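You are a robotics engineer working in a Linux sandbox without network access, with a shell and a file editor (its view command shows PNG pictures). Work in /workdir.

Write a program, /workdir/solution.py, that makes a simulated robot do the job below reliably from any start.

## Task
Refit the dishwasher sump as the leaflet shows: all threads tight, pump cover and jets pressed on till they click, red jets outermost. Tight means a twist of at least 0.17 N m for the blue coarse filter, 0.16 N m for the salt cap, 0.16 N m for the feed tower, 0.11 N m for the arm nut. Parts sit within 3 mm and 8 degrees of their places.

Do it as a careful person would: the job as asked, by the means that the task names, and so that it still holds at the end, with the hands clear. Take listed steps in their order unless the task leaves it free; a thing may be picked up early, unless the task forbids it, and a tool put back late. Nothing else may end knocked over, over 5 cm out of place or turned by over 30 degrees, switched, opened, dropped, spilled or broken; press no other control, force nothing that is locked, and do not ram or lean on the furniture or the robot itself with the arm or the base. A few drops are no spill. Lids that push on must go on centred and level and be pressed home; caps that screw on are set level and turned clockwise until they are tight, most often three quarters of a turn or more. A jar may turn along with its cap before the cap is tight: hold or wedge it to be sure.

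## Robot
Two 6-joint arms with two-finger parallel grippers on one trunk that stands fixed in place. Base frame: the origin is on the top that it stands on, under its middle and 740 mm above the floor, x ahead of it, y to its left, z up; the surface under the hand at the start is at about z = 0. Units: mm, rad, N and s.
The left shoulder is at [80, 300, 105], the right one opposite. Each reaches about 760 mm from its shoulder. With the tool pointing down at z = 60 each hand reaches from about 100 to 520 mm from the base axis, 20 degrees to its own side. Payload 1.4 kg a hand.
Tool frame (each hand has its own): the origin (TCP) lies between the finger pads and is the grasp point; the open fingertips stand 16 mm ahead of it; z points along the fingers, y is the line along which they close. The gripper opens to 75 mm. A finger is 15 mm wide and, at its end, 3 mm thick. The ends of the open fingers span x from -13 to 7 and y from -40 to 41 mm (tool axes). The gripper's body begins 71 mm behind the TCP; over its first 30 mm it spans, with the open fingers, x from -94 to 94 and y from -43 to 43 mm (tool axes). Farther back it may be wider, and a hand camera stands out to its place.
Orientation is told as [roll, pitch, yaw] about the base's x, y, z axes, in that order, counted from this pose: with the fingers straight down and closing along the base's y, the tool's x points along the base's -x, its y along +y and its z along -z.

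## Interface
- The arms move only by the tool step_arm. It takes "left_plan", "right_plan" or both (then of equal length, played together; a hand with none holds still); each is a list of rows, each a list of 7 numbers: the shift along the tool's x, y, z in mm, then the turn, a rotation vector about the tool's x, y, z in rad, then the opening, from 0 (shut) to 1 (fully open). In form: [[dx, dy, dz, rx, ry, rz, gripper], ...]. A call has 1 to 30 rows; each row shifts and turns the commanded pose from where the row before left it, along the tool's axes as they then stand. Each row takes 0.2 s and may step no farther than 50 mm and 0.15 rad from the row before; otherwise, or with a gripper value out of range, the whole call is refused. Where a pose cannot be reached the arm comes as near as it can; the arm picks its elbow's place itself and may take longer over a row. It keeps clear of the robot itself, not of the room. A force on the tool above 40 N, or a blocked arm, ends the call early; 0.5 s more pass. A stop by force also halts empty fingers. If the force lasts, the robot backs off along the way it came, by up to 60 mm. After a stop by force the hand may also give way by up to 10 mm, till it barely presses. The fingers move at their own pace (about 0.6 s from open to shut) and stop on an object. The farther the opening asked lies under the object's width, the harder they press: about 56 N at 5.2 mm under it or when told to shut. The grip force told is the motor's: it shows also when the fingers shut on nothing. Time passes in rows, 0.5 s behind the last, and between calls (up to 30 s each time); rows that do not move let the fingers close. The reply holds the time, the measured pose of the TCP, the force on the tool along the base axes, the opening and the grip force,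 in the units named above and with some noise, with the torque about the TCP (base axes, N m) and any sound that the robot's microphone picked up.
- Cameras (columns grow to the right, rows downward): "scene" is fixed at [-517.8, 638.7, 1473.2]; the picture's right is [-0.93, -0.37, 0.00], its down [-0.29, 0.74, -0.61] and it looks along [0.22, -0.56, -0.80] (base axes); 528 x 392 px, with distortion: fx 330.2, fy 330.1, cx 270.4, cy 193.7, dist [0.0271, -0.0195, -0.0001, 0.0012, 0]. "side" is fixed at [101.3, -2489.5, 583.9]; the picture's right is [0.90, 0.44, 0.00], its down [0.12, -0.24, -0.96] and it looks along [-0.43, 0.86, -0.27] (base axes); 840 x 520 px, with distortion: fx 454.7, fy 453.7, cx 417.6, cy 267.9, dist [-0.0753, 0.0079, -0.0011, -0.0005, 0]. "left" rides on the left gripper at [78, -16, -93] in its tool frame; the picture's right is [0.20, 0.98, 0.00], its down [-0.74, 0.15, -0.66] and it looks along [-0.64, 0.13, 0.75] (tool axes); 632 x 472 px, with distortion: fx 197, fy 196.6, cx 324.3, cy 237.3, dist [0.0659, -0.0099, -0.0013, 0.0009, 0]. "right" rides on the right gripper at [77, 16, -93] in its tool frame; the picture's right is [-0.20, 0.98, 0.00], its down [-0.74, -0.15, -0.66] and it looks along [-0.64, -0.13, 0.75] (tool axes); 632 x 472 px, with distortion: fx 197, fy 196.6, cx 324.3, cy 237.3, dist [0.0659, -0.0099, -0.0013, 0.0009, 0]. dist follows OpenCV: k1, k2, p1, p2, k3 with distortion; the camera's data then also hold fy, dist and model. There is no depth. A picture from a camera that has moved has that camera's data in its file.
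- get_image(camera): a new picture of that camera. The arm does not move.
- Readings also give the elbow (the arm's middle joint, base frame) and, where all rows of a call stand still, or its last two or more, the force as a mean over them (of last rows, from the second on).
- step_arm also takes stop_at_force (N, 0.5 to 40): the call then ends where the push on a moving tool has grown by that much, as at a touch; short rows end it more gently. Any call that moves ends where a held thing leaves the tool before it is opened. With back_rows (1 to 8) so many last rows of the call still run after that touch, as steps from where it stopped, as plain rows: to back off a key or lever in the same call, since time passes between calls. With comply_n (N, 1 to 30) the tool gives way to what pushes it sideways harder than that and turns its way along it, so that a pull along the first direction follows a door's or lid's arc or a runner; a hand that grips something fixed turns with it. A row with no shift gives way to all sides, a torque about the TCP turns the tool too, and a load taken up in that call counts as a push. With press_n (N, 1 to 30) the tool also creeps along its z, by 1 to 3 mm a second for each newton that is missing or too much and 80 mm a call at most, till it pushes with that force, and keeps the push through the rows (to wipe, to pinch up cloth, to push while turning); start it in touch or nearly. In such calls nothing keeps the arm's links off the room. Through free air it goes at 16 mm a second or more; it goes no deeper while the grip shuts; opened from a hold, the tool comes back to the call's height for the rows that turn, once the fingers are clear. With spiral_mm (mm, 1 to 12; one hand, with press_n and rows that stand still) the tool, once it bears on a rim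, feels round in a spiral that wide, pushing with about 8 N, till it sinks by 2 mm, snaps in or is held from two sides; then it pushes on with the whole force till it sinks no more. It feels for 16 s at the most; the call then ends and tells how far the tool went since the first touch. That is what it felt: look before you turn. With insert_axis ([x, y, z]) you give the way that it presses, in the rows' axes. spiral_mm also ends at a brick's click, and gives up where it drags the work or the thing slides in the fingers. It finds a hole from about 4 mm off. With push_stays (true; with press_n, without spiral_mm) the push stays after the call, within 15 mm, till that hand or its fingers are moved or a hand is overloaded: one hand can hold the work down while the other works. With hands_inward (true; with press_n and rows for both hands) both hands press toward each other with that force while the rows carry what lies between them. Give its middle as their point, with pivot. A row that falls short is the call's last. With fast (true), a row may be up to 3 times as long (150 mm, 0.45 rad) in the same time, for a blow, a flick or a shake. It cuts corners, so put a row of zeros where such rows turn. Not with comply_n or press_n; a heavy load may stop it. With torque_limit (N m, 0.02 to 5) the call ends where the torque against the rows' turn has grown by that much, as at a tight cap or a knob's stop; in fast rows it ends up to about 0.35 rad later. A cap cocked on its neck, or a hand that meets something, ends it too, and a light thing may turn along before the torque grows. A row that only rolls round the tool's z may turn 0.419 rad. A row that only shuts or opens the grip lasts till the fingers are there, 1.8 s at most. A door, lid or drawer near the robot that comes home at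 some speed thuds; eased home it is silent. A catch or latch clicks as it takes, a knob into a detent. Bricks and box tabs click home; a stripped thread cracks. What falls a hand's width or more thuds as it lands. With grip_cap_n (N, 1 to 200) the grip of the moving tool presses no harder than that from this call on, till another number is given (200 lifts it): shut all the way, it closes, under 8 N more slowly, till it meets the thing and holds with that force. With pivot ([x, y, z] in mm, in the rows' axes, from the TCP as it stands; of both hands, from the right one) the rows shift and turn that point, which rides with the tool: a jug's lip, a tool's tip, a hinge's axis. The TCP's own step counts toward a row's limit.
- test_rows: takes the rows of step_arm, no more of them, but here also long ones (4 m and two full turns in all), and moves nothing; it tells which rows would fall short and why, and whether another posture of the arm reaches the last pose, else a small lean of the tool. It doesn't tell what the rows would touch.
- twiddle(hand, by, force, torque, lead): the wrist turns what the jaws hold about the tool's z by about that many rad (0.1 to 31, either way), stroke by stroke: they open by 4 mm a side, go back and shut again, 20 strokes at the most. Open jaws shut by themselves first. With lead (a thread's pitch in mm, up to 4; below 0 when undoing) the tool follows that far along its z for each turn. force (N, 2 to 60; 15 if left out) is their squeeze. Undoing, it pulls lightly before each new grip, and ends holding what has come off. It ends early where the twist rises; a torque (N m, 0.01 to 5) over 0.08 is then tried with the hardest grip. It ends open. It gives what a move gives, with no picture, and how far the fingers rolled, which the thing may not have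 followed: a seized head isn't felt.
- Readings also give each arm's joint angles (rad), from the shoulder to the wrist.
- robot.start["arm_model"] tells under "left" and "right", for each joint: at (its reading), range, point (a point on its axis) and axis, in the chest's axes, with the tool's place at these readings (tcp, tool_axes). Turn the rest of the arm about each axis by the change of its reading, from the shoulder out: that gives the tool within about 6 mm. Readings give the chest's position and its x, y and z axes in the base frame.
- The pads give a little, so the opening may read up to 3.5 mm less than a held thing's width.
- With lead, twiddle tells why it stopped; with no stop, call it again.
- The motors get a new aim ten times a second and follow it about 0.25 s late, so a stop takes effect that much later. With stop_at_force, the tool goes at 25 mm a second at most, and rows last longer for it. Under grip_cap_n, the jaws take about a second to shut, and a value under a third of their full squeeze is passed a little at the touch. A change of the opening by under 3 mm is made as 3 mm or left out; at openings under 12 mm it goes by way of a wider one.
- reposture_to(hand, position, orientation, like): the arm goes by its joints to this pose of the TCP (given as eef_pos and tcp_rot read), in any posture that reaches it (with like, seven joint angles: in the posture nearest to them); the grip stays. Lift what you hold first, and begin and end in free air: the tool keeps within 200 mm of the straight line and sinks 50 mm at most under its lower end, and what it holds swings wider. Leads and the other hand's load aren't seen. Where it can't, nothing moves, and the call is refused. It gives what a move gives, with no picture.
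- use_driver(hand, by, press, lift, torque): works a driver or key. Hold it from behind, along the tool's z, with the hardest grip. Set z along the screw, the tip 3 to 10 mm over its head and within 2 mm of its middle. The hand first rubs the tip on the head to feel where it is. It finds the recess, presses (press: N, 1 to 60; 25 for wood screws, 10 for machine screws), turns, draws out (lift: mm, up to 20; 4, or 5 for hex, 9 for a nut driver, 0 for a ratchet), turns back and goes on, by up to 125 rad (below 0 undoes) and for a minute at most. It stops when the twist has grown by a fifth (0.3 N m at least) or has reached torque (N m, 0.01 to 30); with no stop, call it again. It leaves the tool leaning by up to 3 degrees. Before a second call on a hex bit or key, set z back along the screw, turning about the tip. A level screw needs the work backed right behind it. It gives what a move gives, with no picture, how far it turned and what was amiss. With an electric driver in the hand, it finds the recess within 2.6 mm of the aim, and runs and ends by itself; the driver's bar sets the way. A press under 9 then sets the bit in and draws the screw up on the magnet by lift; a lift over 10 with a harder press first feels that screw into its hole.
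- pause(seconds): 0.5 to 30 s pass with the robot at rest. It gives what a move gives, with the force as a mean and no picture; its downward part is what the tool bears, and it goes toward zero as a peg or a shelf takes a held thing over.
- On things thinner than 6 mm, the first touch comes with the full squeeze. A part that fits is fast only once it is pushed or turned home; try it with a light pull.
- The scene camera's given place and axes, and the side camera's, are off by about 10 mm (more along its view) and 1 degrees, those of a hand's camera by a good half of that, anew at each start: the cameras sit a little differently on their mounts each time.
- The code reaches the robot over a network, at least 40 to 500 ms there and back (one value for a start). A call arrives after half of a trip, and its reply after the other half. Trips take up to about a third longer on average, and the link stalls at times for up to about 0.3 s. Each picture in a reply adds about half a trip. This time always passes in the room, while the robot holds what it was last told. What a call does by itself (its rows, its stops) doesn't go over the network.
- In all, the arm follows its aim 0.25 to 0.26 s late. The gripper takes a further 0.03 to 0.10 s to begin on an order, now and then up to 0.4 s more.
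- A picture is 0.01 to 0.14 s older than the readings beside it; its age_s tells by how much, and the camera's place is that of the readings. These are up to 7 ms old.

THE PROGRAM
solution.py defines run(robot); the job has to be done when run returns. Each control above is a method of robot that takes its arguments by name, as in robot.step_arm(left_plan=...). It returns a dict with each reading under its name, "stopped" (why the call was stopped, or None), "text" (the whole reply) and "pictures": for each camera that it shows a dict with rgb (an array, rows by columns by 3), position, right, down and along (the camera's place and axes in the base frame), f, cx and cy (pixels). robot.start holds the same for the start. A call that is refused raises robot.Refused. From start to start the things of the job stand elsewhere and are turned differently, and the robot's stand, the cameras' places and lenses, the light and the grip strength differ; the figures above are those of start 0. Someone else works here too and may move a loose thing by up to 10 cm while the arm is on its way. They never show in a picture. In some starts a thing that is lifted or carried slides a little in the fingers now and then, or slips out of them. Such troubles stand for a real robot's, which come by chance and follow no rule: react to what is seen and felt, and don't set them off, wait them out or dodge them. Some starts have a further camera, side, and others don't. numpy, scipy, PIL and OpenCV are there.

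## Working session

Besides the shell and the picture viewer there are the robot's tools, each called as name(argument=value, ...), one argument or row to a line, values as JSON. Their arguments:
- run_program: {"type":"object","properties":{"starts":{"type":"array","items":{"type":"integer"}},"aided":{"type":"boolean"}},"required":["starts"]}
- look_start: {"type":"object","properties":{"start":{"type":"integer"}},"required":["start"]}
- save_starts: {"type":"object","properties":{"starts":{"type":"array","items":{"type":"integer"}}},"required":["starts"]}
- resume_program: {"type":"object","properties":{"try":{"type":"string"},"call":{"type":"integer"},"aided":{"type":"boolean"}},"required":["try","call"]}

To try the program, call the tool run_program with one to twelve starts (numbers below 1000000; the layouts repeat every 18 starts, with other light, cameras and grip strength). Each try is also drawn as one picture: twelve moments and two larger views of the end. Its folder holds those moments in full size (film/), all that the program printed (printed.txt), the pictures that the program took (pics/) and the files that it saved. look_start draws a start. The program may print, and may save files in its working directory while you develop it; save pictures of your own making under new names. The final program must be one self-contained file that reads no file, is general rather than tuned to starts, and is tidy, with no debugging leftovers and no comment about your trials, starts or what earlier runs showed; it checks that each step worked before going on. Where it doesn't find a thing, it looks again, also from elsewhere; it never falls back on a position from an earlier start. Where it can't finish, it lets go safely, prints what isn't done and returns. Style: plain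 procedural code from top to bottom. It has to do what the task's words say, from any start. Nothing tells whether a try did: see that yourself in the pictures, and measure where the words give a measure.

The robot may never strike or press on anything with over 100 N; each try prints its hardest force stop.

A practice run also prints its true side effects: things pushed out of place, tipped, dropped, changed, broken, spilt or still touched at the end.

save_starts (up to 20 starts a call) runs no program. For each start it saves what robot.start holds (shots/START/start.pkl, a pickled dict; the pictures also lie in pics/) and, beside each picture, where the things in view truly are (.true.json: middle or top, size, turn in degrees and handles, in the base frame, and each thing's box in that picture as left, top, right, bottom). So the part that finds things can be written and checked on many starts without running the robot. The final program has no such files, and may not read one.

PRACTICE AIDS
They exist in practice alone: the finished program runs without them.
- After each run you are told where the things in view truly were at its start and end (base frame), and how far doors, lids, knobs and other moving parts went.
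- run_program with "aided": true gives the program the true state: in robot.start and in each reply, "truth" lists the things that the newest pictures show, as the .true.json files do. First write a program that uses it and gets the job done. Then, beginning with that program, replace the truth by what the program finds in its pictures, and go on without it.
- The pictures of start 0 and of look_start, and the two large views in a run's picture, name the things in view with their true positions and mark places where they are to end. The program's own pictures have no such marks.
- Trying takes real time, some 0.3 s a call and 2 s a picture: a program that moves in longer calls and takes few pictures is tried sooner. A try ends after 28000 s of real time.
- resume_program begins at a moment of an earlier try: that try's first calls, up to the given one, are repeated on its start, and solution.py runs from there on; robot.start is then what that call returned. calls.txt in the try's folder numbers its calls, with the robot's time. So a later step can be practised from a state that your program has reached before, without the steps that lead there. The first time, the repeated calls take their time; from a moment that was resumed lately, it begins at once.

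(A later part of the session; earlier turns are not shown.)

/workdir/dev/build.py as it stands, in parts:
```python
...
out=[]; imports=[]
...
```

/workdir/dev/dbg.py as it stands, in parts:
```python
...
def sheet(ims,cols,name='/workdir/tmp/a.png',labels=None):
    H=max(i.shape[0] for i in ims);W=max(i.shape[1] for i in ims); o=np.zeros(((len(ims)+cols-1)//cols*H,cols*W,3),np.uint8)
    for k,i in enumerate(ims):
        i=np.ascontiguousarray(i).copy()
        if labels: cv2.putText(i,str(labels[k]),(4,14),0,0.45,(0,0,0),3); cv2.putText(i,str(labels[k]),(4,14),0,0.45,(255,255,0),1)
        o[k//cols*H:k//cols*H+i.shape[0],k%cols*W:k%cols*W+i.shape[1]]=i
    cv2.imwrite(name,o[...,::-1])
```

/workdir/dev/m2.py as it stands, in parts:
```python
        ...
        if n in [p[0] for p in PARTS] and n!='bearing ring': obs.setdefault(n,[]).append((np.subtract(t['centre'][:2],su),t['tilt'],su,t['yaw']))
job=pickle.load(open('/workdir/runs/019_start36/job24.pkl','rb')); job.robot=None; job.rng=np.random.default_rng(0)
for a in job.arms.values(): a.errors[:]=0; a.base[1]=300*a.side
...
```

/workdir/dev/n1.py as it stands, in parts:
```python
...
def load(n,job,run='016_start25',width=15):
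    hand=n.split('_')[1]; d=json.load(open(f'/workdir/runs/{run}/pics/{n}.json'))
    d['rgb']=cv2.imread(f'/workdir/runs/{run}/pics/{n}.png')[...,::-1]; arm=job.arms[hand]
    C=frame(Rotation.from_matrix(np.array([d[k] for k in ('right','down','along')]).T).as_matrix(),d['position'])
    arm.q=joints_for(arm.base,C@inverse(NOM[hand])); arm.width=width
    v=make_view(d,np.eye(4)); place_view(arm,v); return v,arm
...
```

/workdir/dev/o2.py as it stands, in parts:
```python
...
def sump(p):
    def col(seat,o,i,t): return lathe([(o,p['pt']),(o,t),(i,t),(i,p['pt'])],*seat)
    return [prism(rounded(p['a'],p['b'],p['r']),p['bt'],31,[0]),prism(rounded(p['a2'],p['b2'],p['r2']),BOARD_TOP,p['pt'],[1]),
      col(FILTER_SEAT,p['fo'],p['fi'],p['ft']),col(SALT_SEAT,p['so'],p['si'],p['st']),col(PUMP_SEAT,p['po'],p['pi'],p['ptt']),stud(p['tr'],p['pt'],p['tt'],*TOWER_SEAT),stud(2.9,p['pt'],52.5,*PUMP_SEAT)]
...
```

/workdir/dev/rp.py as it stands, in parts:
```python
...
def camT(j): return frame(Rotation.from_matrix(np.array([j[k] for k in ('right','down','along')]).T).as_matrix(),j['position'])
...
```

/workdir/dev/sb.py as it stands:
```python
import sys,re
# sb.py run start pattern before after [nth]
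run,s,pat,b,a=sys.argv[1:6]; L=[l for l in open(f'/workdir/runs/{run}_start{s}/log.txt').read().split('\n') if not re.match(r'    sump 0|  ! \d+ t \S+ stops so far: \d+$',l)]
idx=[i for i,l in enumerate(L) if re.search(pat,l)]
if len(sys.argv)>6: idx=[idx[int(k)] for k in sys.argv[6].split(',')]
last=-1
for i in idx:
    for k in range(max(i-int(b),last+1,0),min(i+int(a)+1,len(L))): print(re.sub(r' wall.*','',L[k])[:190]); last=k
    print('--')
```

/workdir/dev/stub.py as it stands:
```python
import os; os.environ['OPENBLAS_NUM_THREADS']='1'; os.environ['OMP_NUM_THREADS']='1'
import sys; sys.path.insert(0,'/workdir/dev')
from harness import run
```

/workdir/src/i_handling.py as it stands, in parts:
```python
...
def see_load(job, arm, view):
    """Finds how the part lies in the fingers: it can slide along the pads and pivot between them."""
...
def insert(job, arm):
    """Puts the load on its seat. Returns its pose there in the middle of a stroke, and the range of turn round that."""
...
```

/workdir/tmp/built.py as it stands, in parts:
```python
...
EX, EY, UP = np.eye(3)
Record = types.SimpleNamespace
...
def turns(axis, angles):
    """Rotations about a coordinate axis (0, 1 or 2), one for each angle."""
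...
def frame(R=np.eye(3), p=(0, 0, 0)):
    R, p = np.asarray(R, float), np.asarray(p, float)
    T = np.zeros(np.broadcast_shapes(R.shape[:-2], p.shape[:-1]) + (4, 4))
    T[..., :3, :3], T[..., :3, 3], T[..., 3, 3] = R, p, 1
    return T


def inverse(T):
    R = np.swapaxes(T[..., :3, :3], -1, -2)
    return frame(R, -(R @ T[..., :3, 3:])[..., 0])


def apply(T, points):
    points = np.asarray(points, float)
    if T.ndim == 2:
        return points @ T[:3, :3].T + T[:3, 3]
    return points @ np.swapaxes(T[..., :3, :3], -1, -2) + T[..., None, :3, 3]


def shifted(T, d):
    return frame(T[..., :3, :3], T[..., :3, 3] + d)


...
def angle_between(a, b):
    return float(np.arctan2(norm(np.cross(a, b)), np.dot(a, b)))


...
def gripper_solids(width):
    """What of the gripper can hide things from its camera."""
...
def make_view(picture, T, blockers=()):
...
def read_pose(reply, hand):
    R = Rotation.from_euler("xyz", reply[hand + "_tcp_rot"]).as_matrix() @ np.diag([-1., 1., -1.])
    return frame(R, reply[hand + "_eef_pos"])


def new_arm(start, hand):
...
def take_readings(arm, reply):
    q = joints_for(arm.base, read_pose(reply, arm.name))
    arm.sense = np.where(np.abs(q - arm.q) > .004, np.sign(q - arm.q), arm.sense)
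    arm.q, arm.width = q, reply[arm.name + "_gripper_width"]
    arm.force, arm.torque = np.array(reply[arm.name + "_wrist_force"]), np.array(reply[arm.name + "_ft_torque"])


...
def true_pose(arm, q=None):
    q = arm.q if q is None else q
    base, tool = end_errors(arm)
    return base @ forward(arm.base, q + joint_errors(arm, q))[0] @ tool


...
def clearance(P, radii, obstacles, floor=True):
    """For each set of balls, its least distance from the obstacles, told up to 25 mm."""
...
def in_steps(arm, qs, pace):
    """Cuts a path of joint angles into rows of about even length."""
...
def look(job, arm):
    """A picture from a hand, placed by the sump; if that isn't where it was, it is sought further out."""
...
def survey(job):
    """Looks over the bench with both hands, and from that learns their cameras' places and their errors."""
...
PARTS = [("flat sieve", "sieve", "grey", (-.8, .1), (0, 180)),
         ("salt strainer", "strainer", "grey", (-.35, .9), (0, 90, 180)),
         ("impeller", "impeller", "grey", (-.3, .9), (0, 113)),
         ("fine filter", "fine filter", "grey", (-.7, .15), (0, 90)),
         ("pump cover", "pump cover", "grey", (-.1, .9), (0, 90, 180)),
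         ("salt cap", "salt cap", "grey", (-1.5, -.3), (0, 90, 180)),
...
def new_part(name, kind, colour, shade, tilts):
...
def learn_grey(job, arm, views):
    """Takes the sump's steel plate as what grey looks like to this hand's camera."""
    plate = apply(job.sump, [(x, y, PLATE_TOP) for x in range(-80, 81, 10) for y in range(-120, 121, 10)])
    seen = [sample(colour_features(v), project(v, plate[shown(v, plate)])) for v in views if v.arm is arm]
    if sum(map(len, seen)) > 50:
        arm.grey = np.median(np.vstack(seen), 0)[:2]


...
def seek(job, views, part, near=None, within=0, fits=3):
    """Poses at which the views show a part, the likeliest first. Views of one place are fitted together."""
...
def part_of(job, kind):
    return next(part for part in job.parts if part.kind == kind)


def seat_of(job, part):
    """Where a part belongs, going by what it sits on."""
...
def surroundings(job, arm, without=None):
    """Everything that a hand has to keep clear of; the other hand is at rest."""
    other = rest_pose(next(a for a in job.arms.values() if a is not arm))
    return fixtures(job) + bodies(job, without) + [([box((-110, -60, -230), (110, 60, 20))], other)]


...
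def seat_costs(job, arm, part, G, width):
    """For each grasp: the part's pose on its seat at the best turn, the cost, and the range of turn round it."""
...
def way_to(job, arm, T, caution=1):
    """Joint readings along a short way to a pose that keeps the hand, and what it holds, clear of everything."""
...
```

```bash
cd /workdir; cmp solution.py tmp/solution_021.py && echo "solution.py = 021"; ls runs | tail -14 | tr '\n' ' '; echo; grep -n "SETBACK" runs/024_start*/log* | cut -c1-150 | head -40; echo; python dev/sb.py 024 1011 "PART fine" 0 70 | grep -v "^      #" | cut -c1-220
```

```text
solution.py = 021
022_start79 022_start87 024_start1000 024_start1001 024_start1002 024_start1003 024_start1004 024_start1005 024_start1006 024_start1007 024_start1008 024_start1009 024_start1010 024_start1011 
runs/024_start1001/log.txt:12:SETBACK flat sieve it is no longer where it was
runs/024_start1005/log.txt:690:SETBACK red jet it slipped out of the fingers
runs/024_start1009/log.txt:632:SETBACK green jet the fingers did not close on it as they should
runs/024_start1010/log.txt:407:SETBACK spray arm it slipped out of the fingers

PART fine filter call 97 t 140.70
  inspect [185.8 1.8 20.7] right ((0.24 [194.3 -2.8 -1.3] 104.64) (0.24 [193.1 23.5 10.9] 69.30) (0.23 [190.6 36.1 14.1] 73.15) (0.23 [194.9 -1.6 -1.1] 106.24))
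  inspect [432.4 371.0 35.8] left ()
  inspect [408.3 -64.2 62.4] left ((0.11 [382.7 -9.9 59.3] 90.13) (0.10 [382.8 -11.7 57.5] 89.88) (0.10 [382.9 -12.1 57.1] 90.12) (0.08 [389.7 -19.6 56.6] 0.42))
  inspect [519.9 -83.2 53.8] right ((0.17 [552.4 -132.0 19.9] 89.55) (0.16 [550.1 -131.6 22.3] 89.75) (0.16 [549.0 -131.5 22.9] 89.26) (0.15 [551.5 -131.8 21.0] 89.59))
  inspect [186.7 20.6 26.1] right ((0.31 [199.6 -18.8 -0.4] 60.65))
  inspect [188.6 -24.0 23.4] right ((0.24 [191.7 -2.9 12.1] 115.19) (0.23 [191.6 21.7 13.1] 71.22) (0.23 [193.6 1.8 6.1] 109.32) (0.23 [194.5 14.0 0.4] 74.11))
  inspect [327.8 -55.7 58.9] right ((0.18 [322.1 -44.5 57.3] 95.00) (0.18 [323.6 -47.6 53.3] 95.53) (0.17 [324.3 -48.1 48.7] 95.20) (0.16 [317.9 -45.7 61.3] 98.28))
  inspect [324.3 25.5 46.1] right ((0.24 [322.1 46.8 52.5] 111.37) (0.24 [321.1 53.4 54.8] 111.59) (0.23 [322.4 54.7 51.5] 111.26) (0.20 [317.3 50.4 64.5] 68.28))
  inspect [186.6 24.2 26.6] right ((0.31 [191.2 40.4 14.9] 118.90))
  inspect [188.2 -8.6 20.1] right ((0.17 [185.2 -12.3 32.9] 108.77) (0.17 [185.9 -20.5 31.3] 108.59) (0.16 [185.4 -10.0 32.4] 108.86) (0.16 [190.7 53.3 19.1] 90.13))
  inspect [297.8 87.8 57.6] right ((0.15 [317.6 19.3 59.7] 104.29) (0.15 [319.5 24.9 48.9] 90.44) (0.15 [321.2 23.5 51.7] 90.10) (0.14 [318.8 22.3 56.2] 102.28))
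  inspect [323.1 181.0 67.1] right ((0.17 [325.0 150.4 49.3] 89.39) (0.17 [325.9 157.1 52.1] 96.95) (0.16 [325.6 152.8 48.5] 89.66) (0.15 [317.0 142.4 64.0] 105.05))
  inspect [186.4 25.2 26.8] left ((0.33 [194.1 34.1 10.5] 114.30))
  inspect [188.0 -5.7 21.7] left ((0.20 [191.7 -8.6 13.9] 90.14) (0.20 [191.8 -9.4 13.9] 90.31) (0.20 [192.0 -7.2 13.4] 90.06) (0.18 [187.3 1.0 33.7] 99.04))
  inspect [320.0 190.1 56.2] left ((0.26 [320.1 187.0 62.2] 36.53) (0.22 [326.8 193.9 56.3] 21.47) (0.19 [338.1 191.1 53.1] 89.73) (0.19 [334.1 204.2 60.5] 27.76))
  inspect [319.6 25.1 48.5] left ((0.24 [327.6 -13.0 45.6] 76.42) (0.24 [326.2 -10.6 47.8] 74.01) (0.24 [326.3 -11.1 48.5] 75.49) (0.23 [326.7 -12.2 45.1] 107.44))
TRACE Traceback (most recent call last):
  File "/workdir/src/j_job.py", line 66, in run
    fit_all(job)
    ~~~~~~~^^^^^
  File "/workdir/src/j_job.py", line 44, in fit_all
    install(job, part)
    ~~~~~~~^^^^^^^^^^^
  File "/workdir/src/j_job.py", line 18, in install
    (fasten if part.seated else bring)(job, part)
    ~~~~~~~~~~~~~~~~~~~~~~~~~~~~~~~~~~^^^^^^^^^^^
  File "/workdir/src/i_handling.py", line 474, in bring
    inspect(job, part)
    ~~~~~~~^^^^^^^^^^^
  File "/workdir/src/i_handling.py", line 67, in inspect
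    raise Unfinished("the " + part.name + " was not found")
d_robot.Unfinished: the fine filter was not found

PART end call 241 t 385.50

--
```

```bash
cd /workdir; python dev/sb.py 024 1010 SETBACK 16 50 | grep -v "inspect 0\.\|^  File\|^    [a-z(]" | cut -c1-200; echo =======; python dev/sb.py 024 1005 SETBACK 18 50 | grep -v "inspect 0\.\|^  File" | cut -c1-200
```

```text
  on seat snug [-0.5 0.1 -0.4] 0.72 free [-1.4 0.5 0.5] 1.26 0.73 78 miss 0.55
      #79 p89 seat 0.72: mine-true [1.6 0.1 -0.8] true [421.0, 160.0, 102.0] tilt 0 yaw -156.0 [97.0, 106.0]
KEEP 424
PART spray arm call 424 t 702.50
  inspect [249.4 166.2 24.2] right ((0.85 [251.9 168.7 21.5] 0.48) (0.85 [251.9 168.7 21.5] 0.47) (0.84 [251.9 168.7 21.5] 0.48) (0.84 [251.9 168.7 21.5] 0.48))
  plan left 4.44 lean 30.00 46.20 joints (-0.42 -0.22 2.41 0.75 0.51 1.11) False
  again [-1.0 -3.0 1.1] 0.60 290 0.74
      #82 p92 again 0.60: mine-true [-0.9 -1.1 -1.0] true [246.0, 160.0, 24.0] tilt 0 yaw -90.0 [11.0, 36.0]
  again [-0.1 0.9 0.8] 0.65 382 0.62
      #83 p93 again 0.65: mine-true [-1.1 -0.3 -0.3] true [246.0, 160.0, 24.0] tilt 0 yaw -90.0 [11.0, 36.0]
  grip left miss [0.2 0.3 -0.2] width 45.00 46.20 F [1.2 0.3 1.4]
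  load [0.4 -0.4 1.9 0.5 0.2 -0.3] 0.67 359 y -0.36
      #84 p94 load 0.67: mine-true [-0.2 -0.8 -0.3] true [244.0, 172.0, 61.0] tilt 0 yaw -90.0 [48.0, 74.0]
  ! 439 t 738.0 stopped in row 5 (left hand): the held thing left the tool; the commanded pose is now the measured one
SETBACK spray arm it slipped out of the fingers
  inspect [348.2 162.7 49.4] left ((0.18 [365.0 160.6 62.5] 8.59) (0.18 [370.6 158.9 44.5] 0.05) (0.17 [368.0 156.8 47.0] 0.25) (0.17 [366.0 162.6 44.2] 0.26))
  inspect [466.0 108.5 61.8] left ((0.24 [458.4 112.8 70.8] 40.37) (0.23 [461.6 114.3 68.0] 40.65) (0.23 [459.1 119.2 70.3] 40.75) (0.23 [459.8 115.3 69.6] 40.58))
  inspect [437.6 252.0 64.9] left ((0.21 [535.1 284.3 46.0] 0.74) (0.20 [538.3 280.9 39.5] 0.02) (0.15 [432.9 266.7 51.4] 14.34) (0.14 [557.2 283.8 19.6] 0.59))
  inspect [368.8 159.8 46.0] left ((0.20 [325.5 180.6 46.6] 17.28) (0.19 [325.1 180.0 47.8] 18.97) (0.19 [322.9 180.5 55.3] 18.55) (0.18 [323.5 174.0 51.1] 22.43))
  inspect [274.4 158.4 54.4] right ()
  inspect [322.3 139.9 62.0] right ((0.23 [335.1 152.8 37.5] 0.02) (0.22 [329.4 147.3 36.2] 0.64) (0.21 [330.7 151.4 40.5] 1.11) (0.21 [339.6 106.8 41.5] 0.22))
  support [-0.2 0.1 -0.2 -0.0 0.1 0.0] 0.65 111 2
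      #97 p134 support 0.65: mine-true [0.0 0.1 -0.6] true [422.0, 160.0, 87.0] tilt 0 yaw -145.0 [35.0, 139.0]
  on seat snug [-0.3 -0.8 -4.4] 0.29 free [-6.7 4.6 -8.3] 15.84 0.33 513 miss 2.54
      #98 p134 seat 0.29: mine-true [151.9 -0.7 79.9] true [270.0, 160.0, 34.0] tilt 90 yaw -87.0 [-1.0, 68.0]
  inspect [389.3 163.0 57.5] right ((0.22 [362.0 228.0 54.6] 18.39) (0.21 [368.5 233.3 53.6] 18.29) (0.17 [362.1 153.8 50.4] 0.09) (0.17 [364.4 156.1 47.9] 6.38))
  inspect [455.2 67.4 51.1] right ((0.24 [518.2 42.3 38.8] 40.99) (0.19 [413.3 129.9 46.2] 1.16) (0.18 [538.5 60.2 22.4] 25.93) (0.17 [460.5 154.6 57.0] 5.21))
  inspect [368.3 159.8 43.6] left ((0.19 [359.8 160.2 49.2] 0.05) (0.19 [361.0 162.2 53.9] 14.58) (0.19 [359.3 162.7 57.5] 19.39) (0.18 [363.9 160.1 56.6] 12.88))
  inspect [320.3 141.2 59.4] right ((0.18 [406.9 155.8 50.2] 18.80) (0.18 [352.0 136.3 43.4] 0.21) (0.18 [348.7 153.9 38.8] 0.94) (0.18 [366.2 153.2 48.3] 0.43))
  inspect [284.4 152.0 39.3] right ((0.21 [361.3 125.8 46.6] 14.16) (0.21 [364.3 123.5 48.7] 0.03) (0.21 [365.2 126.9 51.9] 22.12) (0.21 [358.3 122.3 47.6] 9.57))
  inspect [371.1 160.9 40.6] left ((0.18 [378.5 160.5 50.3] 0.08) (0.18 [357.0 160.2 52.5] 0.28) (0.18 [374.6 160.1 49.5] 0.28) (0.17 [381.9 160.7 43.0] 0.28))
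  inspect [464.2 104.9 56.8] left ((0.26 [474.4 102.6 54.4] 39.29) (0.24 [500.9 72.6 49.8] 13.10) (0.23 [472.3 110.2 58.1] 40.53) (0.23 [469.5 103.9 59.3] 40.51))
TRACE Traceback (most recent call last):
    ~~~~~~~^^^^^
    ~~~~~~~^^^^^^^^^^^
--
=======
  support [0.2 0.3 -0.2 0.1 0.0 0.2] 0.60 115 2
      #138 p134 support 0.60: mine-true [0.3 -0.7 -0.9] true [422.0, 111.0, 119.0] tilt 0 yaw -92.0 [106.0, 131.0]
  on seat snug [-0.2 0.0 0.7] 0.64 free [-0.6 0.3 1.0] 0.48 0.63 69 miss 0.22
      #139 p134 seat 0.64: mine-true [0.6 -1.0 0.4] true [417.0, -14.0, 131.0] tilt 0 yaw -88.0 [122.0, 140.0]
KEEP 704
PART spray arm call 704 t 1377.90
PART red jet call 704 t 1377.90
  inspect [520.9 -132.0 10.3] right ((0.57 [523.6 -128.8 9.0] 90.13))
  plan right 8.16 lean 110.00 15.80 joints (0.37 0.84 1.05 1.01 0.10 0.34) True
  again [1.2 2.5 -0.7] 0.66 43 0.66
      #142 p137 again 0.66: mine-true [-1.1 0.9 0.1] true [515.0, -117.0, 8.0] tilt 90 yaw 92.0 [-3.0, 19.0]
  again [0.4 -0.6 -0.3] 0.59 45 0.48
      #143 p138 again 0.59: mine-true [-0.7 0.3 -0.3] true [515.0, -117.0, 8.0] tilt 90 yaw 92.0 [-3.0, 19.0]
  far [0.9 0.7 3.0] q [37.4 86.7 98.7 105.4 9.7 34.0] want [37.5 86.9 99.5 104.2 9.5 33.8] aim [37.2 87.8 98.2 105.4 9.2 33.8] F [-4.4 -1.6 0.3]
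  grip right miss [0.9 0.7 3.0] width 14.40 15.80 F [-2.5 -0.3 -0.9]
  ! 716 t 1406.2 stopped in row 3 (right hand): the held thing left the tool; the commanded pose is now the measured one
SETBACK red jet it slipped out of the fingers
  support [0.8 -0.7 0.5 0.5 -0.1 -0.2] 0.54 150 2
      #144 p140 support 0.54: mine-true [0.9 -1.8 -0.2] true [422.0, 111.0, 119.0] tilt 0 yaw -92.0 [106.0, 131.0]
  inspect [519.3 -128.2 18.7] right ((0.31 [554.4 -133.4 7.6] 89.94))
  inspect [549.0 -134.5 9.1] right ((0.30 [552.9 -133.6 10.7] 89.91) (0.29 [553.5 -133.6 10.0] 89.86) (0.29 [553.1 -133.6 10.3] 89.86) (0.29 [553.3 -133.6 10.2] 89.83))
  inspect [549.8 -133.2 9.3] right ((0.35 [555.2 -133.3 7.0] 90.02))
  inspect [550.7 -134.1 9.2] right ((0.31 [555.2 -133.5 8.0] 89.83))
TRACE Traceback (most recent call last):
    fit_all(job)
    ~~~~~~~^^^^^
    install(job, part)
    ~~~~~~~^^^^^^^^^^^
    (fasten if part.seated else bring)(job, part)
    ~~~~~~~~~~~~~~~~~~~~~~~~~~~~~~~~~~^^^^^^^^^^^
    inspect(job, part)
    ~~~~~~~^^^^^^^^^^^
    raise Unfinished("the " + part.name + " was not found")
d_robot.Unfinished: the red jet was not found

PART end call 816 t 1590.30

--
```

```bash
cd /workdir; ls runs/024_start1011/*.pkl; python - <<'E'
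import sys; sys.path.insert(0,'dev')
from dbg import *
import glob
f=sorted(glob.glob('runs/024_start1011/job*.pkl'),key=lambda f:int(f.split('job')[1][:-4]))[0]
job=pickle.load(open(f,'rb'))
print(job.sump[:3,3])
for p in job.parts: print(p.name,round(p.score,2),apply(p.T,p.middle).round(),round(np.degrees(angle_between(p.T[:3,2],UP))))
def pics(run): return sorted(glob.glob(f'runs/{run}/pics/*.png'),key=lambda f:int(os.path.basename(f).split('_')[0]))
ims=[];lab=[]
for run,ids in (('024_start1011',[4,7,8,9]),('024_start1010',[98,99,100,101]),('024_start1005',[-1,-2,-15,-16])):
    fs=pics(run)
    for i in ids: ims.append(cv2.imread(fs[i])[0:330,70:570,::-1]); lab.append(run[9:]+' '+os.path.basename(fs[i]))
sheet(ims,4,labels=lab)
E
```

```text
runs/024_start1011/job24.pkl
runs/024_start1011/job48.pkl
runs/024_start1011/job73.pkl
runs/024_start1011/job97.pkl
[408.1  71.2   0. ]
flat sieve 0.79 [463. 364.  21.] 0
salt strainer 0.94 [ 370. -147.   23.] 0
impeller 0.67 [ 250. -320.   25.] 0
fine filter 0.37 [186.   2.  21.] 105
pump cover 0.57 [375. 439.  18.] 179
salt cap 0.77 [ 486. -253.   28.] 0
coarse filter 0.73 [498. 485.  37.] 0
feed tower 0.57 [358. 360.  28.] 91
bearing ring 0.79 [261. 306.  26.] 0
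spray arm 0.85 [193.  90.  14.] 1
arm nut 0.71 [289. 356.  22.] 0
green jet 0.71 [ 314. -311.   21.] 0
green jet 0.66 [ 427. -208.   21.] 0
red jet 0.69 [ 423. -126.   21.] 0
red jet 0.55 [ 420. -359.   10.] 0
```

View /workdir/tmp/a.png

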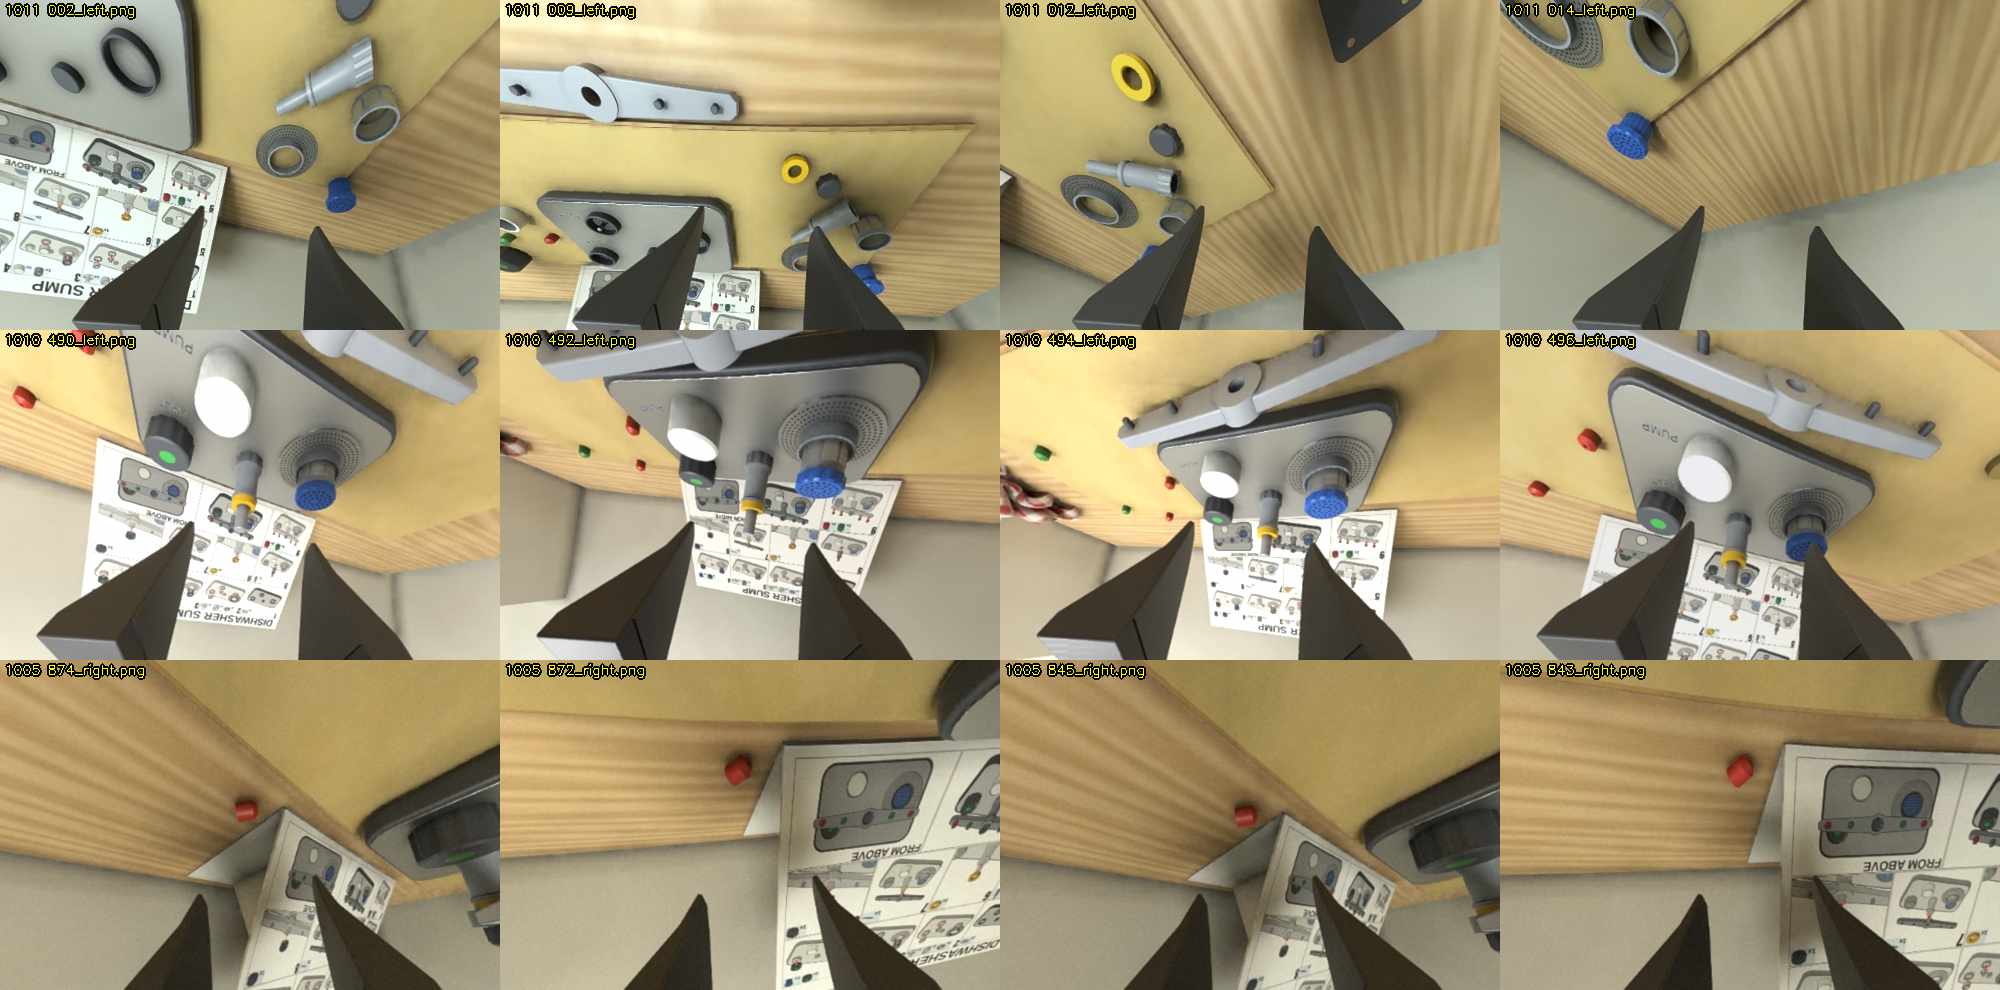

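```bash
cd /workdir; grep -l "slipped" runs/*/printed.txt | while read f; do echo $f $(grep slipped $f | tr '\n' ';'); done; python - <<'E'
import sys; sys.path.insert(0,'dev')
from rp import *
for st in (0,1,5,65,87):
    s=pickle.load(open(f'shots/{st}/start.pkl','rb'))
    print(st,[ (inverse(read_pose(s,h))@camT(s['pictures'][h]))[:3,[2,3]].T.round(2).tolist() for h in ('left','right')], s['chest position'])
for f in sorted(glob.glob('shots/*/pics/*.true.json')):
    d=json.load(open(f)); d=d if isinstance(d,list) else d.get('things',d)
    for t in d:
        if 'leaflet' in t['name']: print(f,t)
E
sed -n '/^def fit(/,$p' src/c_vision.py; nproc
```

```text
runs/015_start18/printed.txt coarse filter: it slipped out of the fingers;
runs/015_start19/printed.txt flat sieve: it slipped out of the fingers;
runs/015_start31/printed.txt coarse filter: it slipped out of the fingers;
runs/015_start34/printed.txt coarse filter: it slipped out of the fingers;Stopped: it slipped out of the fingers;
runs/019_start27/printed.txt red jet: it slipped out of the fingers;
runs/019_start47/printed.txt spray arm: it slipped out of the fingers;spray arm: it slipped out of the fingers;
runs/024_start1005/printed.txt red jet: it slipped out of the fingers;
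runs/024_start1010/printed.txt spray arm: it slipped out of the fingers;
0 [[[-0.64, 0.13, 0.75], [77.22, -16.56, -93.61]], [[-0.64, -0.13, 0.75], [77.51, 15.23, -92.35]]] [-0.0, 0.1, 104.9]
1 [[[-0.64, 0.13, 0.75], [77.35, -15.84, -93.67]], [[-0.64, -0.13, 0.75], [77.16, 16.96, -92.39]]] [-0.0, 0.1, 105.1]
5 [[[-0.64, 0.13, 0.75], [77.93, -15.93, -93.64]], [[-0.64, -0.13, 0.75], [78.79, 16.05, -92.46]]] [0.0, 0.2, 105.0]
65 [[[-0.64, 0.13, 0.75], [78.11, -15.85, -93.99]], [[-0.64, -0.13, 0.75], [78.43, 17.12, -92.29]]] [-0.1, -0.1, 104.9]
87 [[[-0.64, 0.13, 0.75], [78.11, -16.08, -93.65]], [[-0.64, -0.13, 0.75], [78.15, 16.14, -92.77]]] [-0.2, 0.0, 105.2]
shots/13/pics/000_left.true.json {'name': 'sump leaflet', 'centre': [570.0, -100.0, 133.0], 'size': [420.0, 193.0, 265.0], 'yaw': -90.0, 'tilt': 0, 'foot_top_z': [0.0, 265.0], 'box': [-4, 161, 195, 482]}
shots/13/pics/000_right.true.json {'name': 'sump leaflet', 'centre': [570.0, -100.0, 133.0], 'size': [420.0, 193.0, 265.0], 'yaw': -90.0, 'tilt': 0, 'foot_top_z': [0.0, 265.0], 'box': [328, 176, 656, 483]}
shots/13/pics/000_scene.true.json {'name': 'sump leaflet', 'centre': [570.0, -100.0, 133.0], 'size': [420.0, 193.0, 265.0], 'yaw': -90.0, 'tilt': 0, 'foot_top_z': [0.0, 265.0], 'box': [449, 66, 516, 125]}
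shots/13/pics/000_side.true.json {'name': 'sump leaflet', 'centre': [570.0, -100.0, 133.0], 'size': [420.0, 193.0, 265.0], 'yaw': -90.0, 'tilt': 0, 'foot_top_z': [0.0, 265.0], 'box': [159, 163, 275, 266]}
shots/67/pics/000_left.true.json {'name': 'sump leaflet', 'centre': [570.0, -100.0, 133.0], 'size': [420.0, 193.0, 265.0], 'yaw': -90.0, 'tilt': 0, 'foot_top_z': [0.0, 265.0], 'box': [-4, 155, 185, 482]}
shots/67/pics/000_right.true.json {'name': 'sump leaflet', 'centre': [570.0, -100.0, 133.0], 'size': [420.0, 193.0, 265.0], 'yaw': -90.0, 'tilt': 0, 'foot_top_z': [0.0, 265.0], 'box': [330, 181, 656, 483]}
shots/67/pics/000_scene.true.json {'name': 'sump leaflet', 'centre': [570.0, -100.0, 133.0], 'size': [420.0, 193.0, 265.0], 'yaw': -90.0, 'tilt': 0, 'foot_top_z': [0.0, 265.0], 'box': [214, 1, 382, 126]}
shots/67/pics/000_side.true.json {'name': 'sump leaflet', 'centre': [570.0, -100.0, 133.0], 'size': [420.0, 193.0, 265.0], 'yaw': -90.0, 'tilt': 0, 'foot_top_z': [0.0, 265.0], 'box': [667, 108, 761, 194]}
def fit(views, shape, T0, spread, others=(), shift=0, reaches=(4,), start=None, seed=0):
    """The pose near T0 that lays a shape's edges on those of the pictures.

    spread holds the prior's deviations or its information matrix. The score is the mean match, 0 to 1.
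    """
    prior = np.diag(np.asarray(spread, float) ** -2) if np.ndim(spread) == 1 else spread
    T, rng = T0 if start is None else start, np.random.default_rng(seed)
    for stage, reach in [("shift", shift)] * bool(shift) + [("search", r) for r in reaches] + [("polish", 1.5)] * 2:
        edges = [(v, *visible_edges(v, shape, T, others)) for v in views]
        edges = [(v, *edge_geometry(v, T, P, tangent)) for v, P, tangent in edges if len(P) >= 8]
        if not edges:
            return Record(T=T, score=0., count=0, information=0 * prior)
        J, off = np.vstack([e[3] for e in edges]), difference(T, T0)
        if stage == "shift":
            goal = np.concatenate([n @ best_shift(v, uv, n, reach)[0] for v, uv, n, _ in edges])
            T = nudged(T, np.linalg.solve(0.05 * J.T @ J + prior, 0.05 * J.T @ goal - prior @ off))
            continue
        slopes = np.vstack([edge_profiles(v, uv, n, reach) for v, uv, n, _ in edges])
        if stage == "search":
            T = nudged(T, search_edges(slopes, J, prior, off, reach, rng))
            continue
        goal, weight = nearest_edges(slopes, reach)
        d = np.zeros(6)
        for _ in range(4):
            w = weight / (1 + ((goal - J @ d) / 0.6) ** 2)
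            information = (J.T * w) @ J
            d = np.linalg.solve(information + prior, J.T @ (w * goal) - prior @ off)
        T = nudged(T, d)
    match = np.sqrt(weight) * np.exp(-0.5 * ((goal - J @ d) / 0.7) ** 2)
    return Record(T=T, score=float(match.mean()), count=len(J), information=information)
2
```

```bash
cd /workdir; python - <<'E'
import pickle
L=pickle.load(open('dev/layouts.pkl','rb')); print(type(L)); k=list(L)[0] if isinstance(L,dict) else 0; print(k, str(L[k])[:700])
E
cat > dev/rp.py <<'E'
# offline replay of a run's pictures: readings are derived from the pictures' camera poses
import os; os.environ['OPENBLAS_NUM_THREADS']='1'; os.environ['OMP_NUM_THREADS']='1'
import sys,glob,json,re; sys.path.insert(0,'/workdir/dev')
from dbg import *
from j_job import *
import j_job
cv2.setNumThreads(1)
from scipy.spatial.transform import Rotation
def pic(f):
    j=json.load(open(f[:-3]+'json')); j['rgb']=cv2.imread(f)[...,::-1]; return j
def camT(j): return frame(Rotation.from_matrix(np.array([j[k] for k in ('right','down','along')]).T).as_matrix(),j['position'])
S0=pickle.load(open('/workdir/shots/65/start.pkl','rb'))
MOUNT={h:inverse(read_pose(S0,h))@camT(S0['pictures'][h]) for h in ('left','right')}
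def put(r,h,f):
    T=camT(pic(f))@inverse(MOUNT[h]); r[h+'_eef_pos']=T[:3,3]; r[h+'_tcp_rot']=Rotation.from_matrix(T[:3,:3]@np.diag([-1.,1,-1])).as_euler('xyz')
class Replay:
    Refused=ValueError
    def __init__(s,d):
        d='/workdir/runs/'+d; s.start=dict(S0); s.d=d
        for h in ('left','right'): put(s.start,h,f'{d}/pics/000_{h}.png')
        s.fs=[f for f in sorted(glob.glob(d+'/pics/*.png'),key=lambda f:int(os.path.basename(f).split('_')[0])) if not os.path.basename(f).startswith('000')]; s.i=0
    def hand(s): return s.fs[s.i].split('_')[-1][:-4]
    def reading(s):
        r=dict(s.start); r['text']=''; r['stopped']=None; put(r,s.hand(),s.fs[s.i]); return r
    def step_arm(s,**k): return s.reading()
    def get_image(s,camera):
        assert camera==s.hand(); s.i+=1; return dict(text='',pictures={camera:pic(s.fs[s.i-1])})
    def view(s,job,n): return s.nth(job,[int(os.path.basename(f).split('_')[0]) for f in s.fs].index(n))
    def nth(s,job,i):
        s.i=i; arm=job.arms[s.hand()]; take_readings(arm,s.reading()); return look(job,arm)
def fresh(R):
    return Record(robot=R,arms={h:new_arm(R.start,h) for h in ('left','right')},parts=[new_part(*e) for e in PARTS],sump=None,board=None,leaflet=None,drift=np.zeros((6,6)),clicks=0,origin=None,rng=np.random.default_rng(0))
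def surveyed(d):
    """job and views after the survey, cached"""
    R=Replay(d); job=fresh(R); f=f'/workdir/tmp/sv/{d}.pkl'; os.makedirs('/workdir/tmp/sv',exist_ok=True)
    if os.path.exists(f):
        job.arms,job.sump,job.board,Ts=pickle.load(open(f,'rb')); views=[]
        for fn,(h,q,tool,T) in zip(R.fs,Ts):
            v=make_view(pic(fn),T,[(gripper_solids(75),tool)]); v.arm,v.q,v.tool=job.arms[h],q,tool; views.append(v)
    else:
        views=survey(job)
        for arm in job.arms.values(): learn_grey(job,arm,views)
        pickle.dump((job.arms,job.sump,job.board,[(v.arm.name,v.q,v.tool,v.T) for v in views]),open(f,'wb'))
    return R,job,views
def runs(*names): return [os.path.basename(d) for n in names for d in sorted(glob.glob(f'/workdir/runs/{n}_start*'))]
E
cat > dev/r1.py <<'E'
from rp import *
from multiprocessing import Pool
def go(d):
    R,job,views=surveyed(d); out={}
    for p in job.parts:
        if p.colour=='grey':
            out[p.name]=[(f.score,f.T) for f in seek(job,views,p,fits=6 if p.size>50 else 3)]
    return d,(job.board,out)
if __name__=='__main__':
    with Pool(2) as P: pickle.dump(dict(P.map(go,runs('019','020','021','022','024'),1)),open('/workdir/tmp/r1.pkl','wb'))
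E
cd dev; (time python r1.py) > ../tmp/r1.log 2>&1 &
sleep 2
```

```text
<class 'dict'>
0 [{'name': 'pump impeller', 'centre': [161.0, -72.0, 14.0], 'size': [34.0, 34.0, 27.0], 'yaw': -9.0, 'tilt': 0, 'foot_top_z': [0.0, 27.0]}, {'name': 'flat sieve', 'centre': [433.0, 245.0, 19.0], 'size': [104.0, 104.0, 16.0], 'yaw': -90.0, 'tilt': 0, 'foot_top_z': [11.0, 27.0], 'box': [227, 125, 326, 218]}, {'name': 'fine filter', 'centre': [470.0, 400.0, 32.0], 'size': [46.0, 46.0, 42.0], 'yaw': 94.0, 'tilt': 0, 'foot_top_z': [11.0, 53.0], 'box': [374, 218, 421, 256]}, {'name': 'salt strainer', 'centre': [317.0, -173.0, 24.0], 'size': [36.0, 36.0, 25.0], 'yaw': 37.0, 'tilt': 0, 'foot_top_z': [11.0, 36.0]}, {'name': 'spray arm', 'centre': [246.0, 10.0, 24.0], 'size': [296.0, 46.0, 25.0], 'yaw'
```

```bash
cd /workdir; python dev/sb.py 019 47 "slipped" 9 5 | grep -v "^      #" | cut -c1-190; cat > dev/r2.py <<'E'
from rp import *
R=Replay('024_start1010'); job=pickle.load(open(R.d+'/job424.pkl','rb')); job.robot=R
part=part_of(job,'spray arm'); v=R.nth(job,93); arm=v.arm; arm.width=45; arm.opening=0
part.T=frame(turns(2,np.pi/2),apply(job.sump,(244-400,172-160,48.5))); arm.load=part; arm.held=inverse(v.tool)@part.T
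see_load(job,arm,v)
(P,),(cost,),(span,)=seat_costs(job,arm,part,shifted(inverse(arm.held),2.5*UP)[None],arm.width)
seat=seat_of(job,part); T=frame(P[:3,:3],(*seat.T[:2,3],seat.rim+9))@inverse(arm.held)
path=in_steps(arm,[arm.q,*way_to(job,arm,T)],36)
for k,q in enumerate(path):
    L=true_pose(arm,q)@arm.held; pts=apply(L,np.vstack([part.outline,part.skin]))
    print(k,L[:3,3],L[:3,0]*100,round(np.degrees(angle_between(L[:3,2],UP))),'clear',clearance(pts[None],0,surroundings(job,arm,part)).round(1),'low',pts[:,2].min().round())
ims=[cv2.imread(R.fs[i])[0:400,...,::-1] for i in (92,93)]; sheet(ims,2)
E
cd dev; python r2.py
```

```text
  plan left 3.58 lean 30.00 46.20 joints (-0.98 -0.26 2.48 0.47 0.28 0.91) False
  again [0.9 0.6 0.8] 0.63 265 0.54
  again [-0.7 -0.2 0.3] 0.66 381 0.62
  grip left miss [-0.2 0.5 -2.1] width 44.80 46.20 F [-0.9 1.0 4.3]
  load [-1.3 0.1 0.7 -0.2 -0.3 0.0] 0.67 361 y 0.14
  ! 420 t 789.8 stopped in row 4 (left hand): the held thing left the tool; the commanded pose is now the measured one
SETBACK spray arm it slipped out of the fingers
  inspect [284.8 39.2 26.6] left ((0.70 [249.6 61.1 23.1] 0.64) (0.70 [249.6 61.1 23.1] 0.68) (0.70 [249.6 61.1 23.1] 0.65) (0.70 [249.6 61.1 23.1] 0.67))
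  plan left 3.67 lean 30.00 46.20 joints (-0.76 -0.00 2.22 0.59 0.45 0.86) False
  again [-0.9 0.4 -0.0] 0.60 284 0.73
--
  again [0.5 0.2 0.7] 0.65 379 0.66
  grip left miss [-1.0 0.4 -1.0] width 45.20 46.20 F [1.2 -0.5 0.6]
  ! 437 t 821.5 stopped in row 3 (left hand): the held thing left the tool; the commanded pose is now the measured one
SETBACK spray arm it slipped out of the fingers
  inspect [252.5 72.8 23.4] left ((0.86 [246.5 70.9 23.6] 0.55) (0.86 [246.6 70.9 23.5] 0.53) (0.86 [246.5 70.9 23.6] 0.53) (0.86 [246.5 70.9 23.5] 0.53))
  plan right 3.68 lean 30.00 46.20 joints (1.03 0.30 1.89 0.49 -0.23 -0.31) False
  again [0.7 0.7 -1.2] 0.60 291 0.75
--
0 [250.  177.9  48.8] [ -0.5 100.   -0.2] 0 clear [25.] low 49.0
1 [271.2 173.6  72.5] [-3.3 99.9 -1.6] 2 clear [25.] low 72.0
2 [292.3 170.3  96.2] [-6.2 99.8 -2.9] 4 clear [25.] low 95.0
3 [317.3 167.6 114.9] [-9.9 99.5 -3. ] 4 clear [25.] low 113.0
4 [343.4 165.9 132.3] [-13.7  99.   -3. ] 4 clear [25.] low 131.0
5 [370.4 165.4 148.4] [-17.8  98.4  -3.1] 4 clear [25.] low 147.0
6 [398.7 166.2 157.8] [-22.1  97.5  -2.6] 3 clear [20.2] low 157.0
7 [427.4 167.9 147.8] [-26.2  96.5  -0. ] 0 clear [10.2] low 148.0
```

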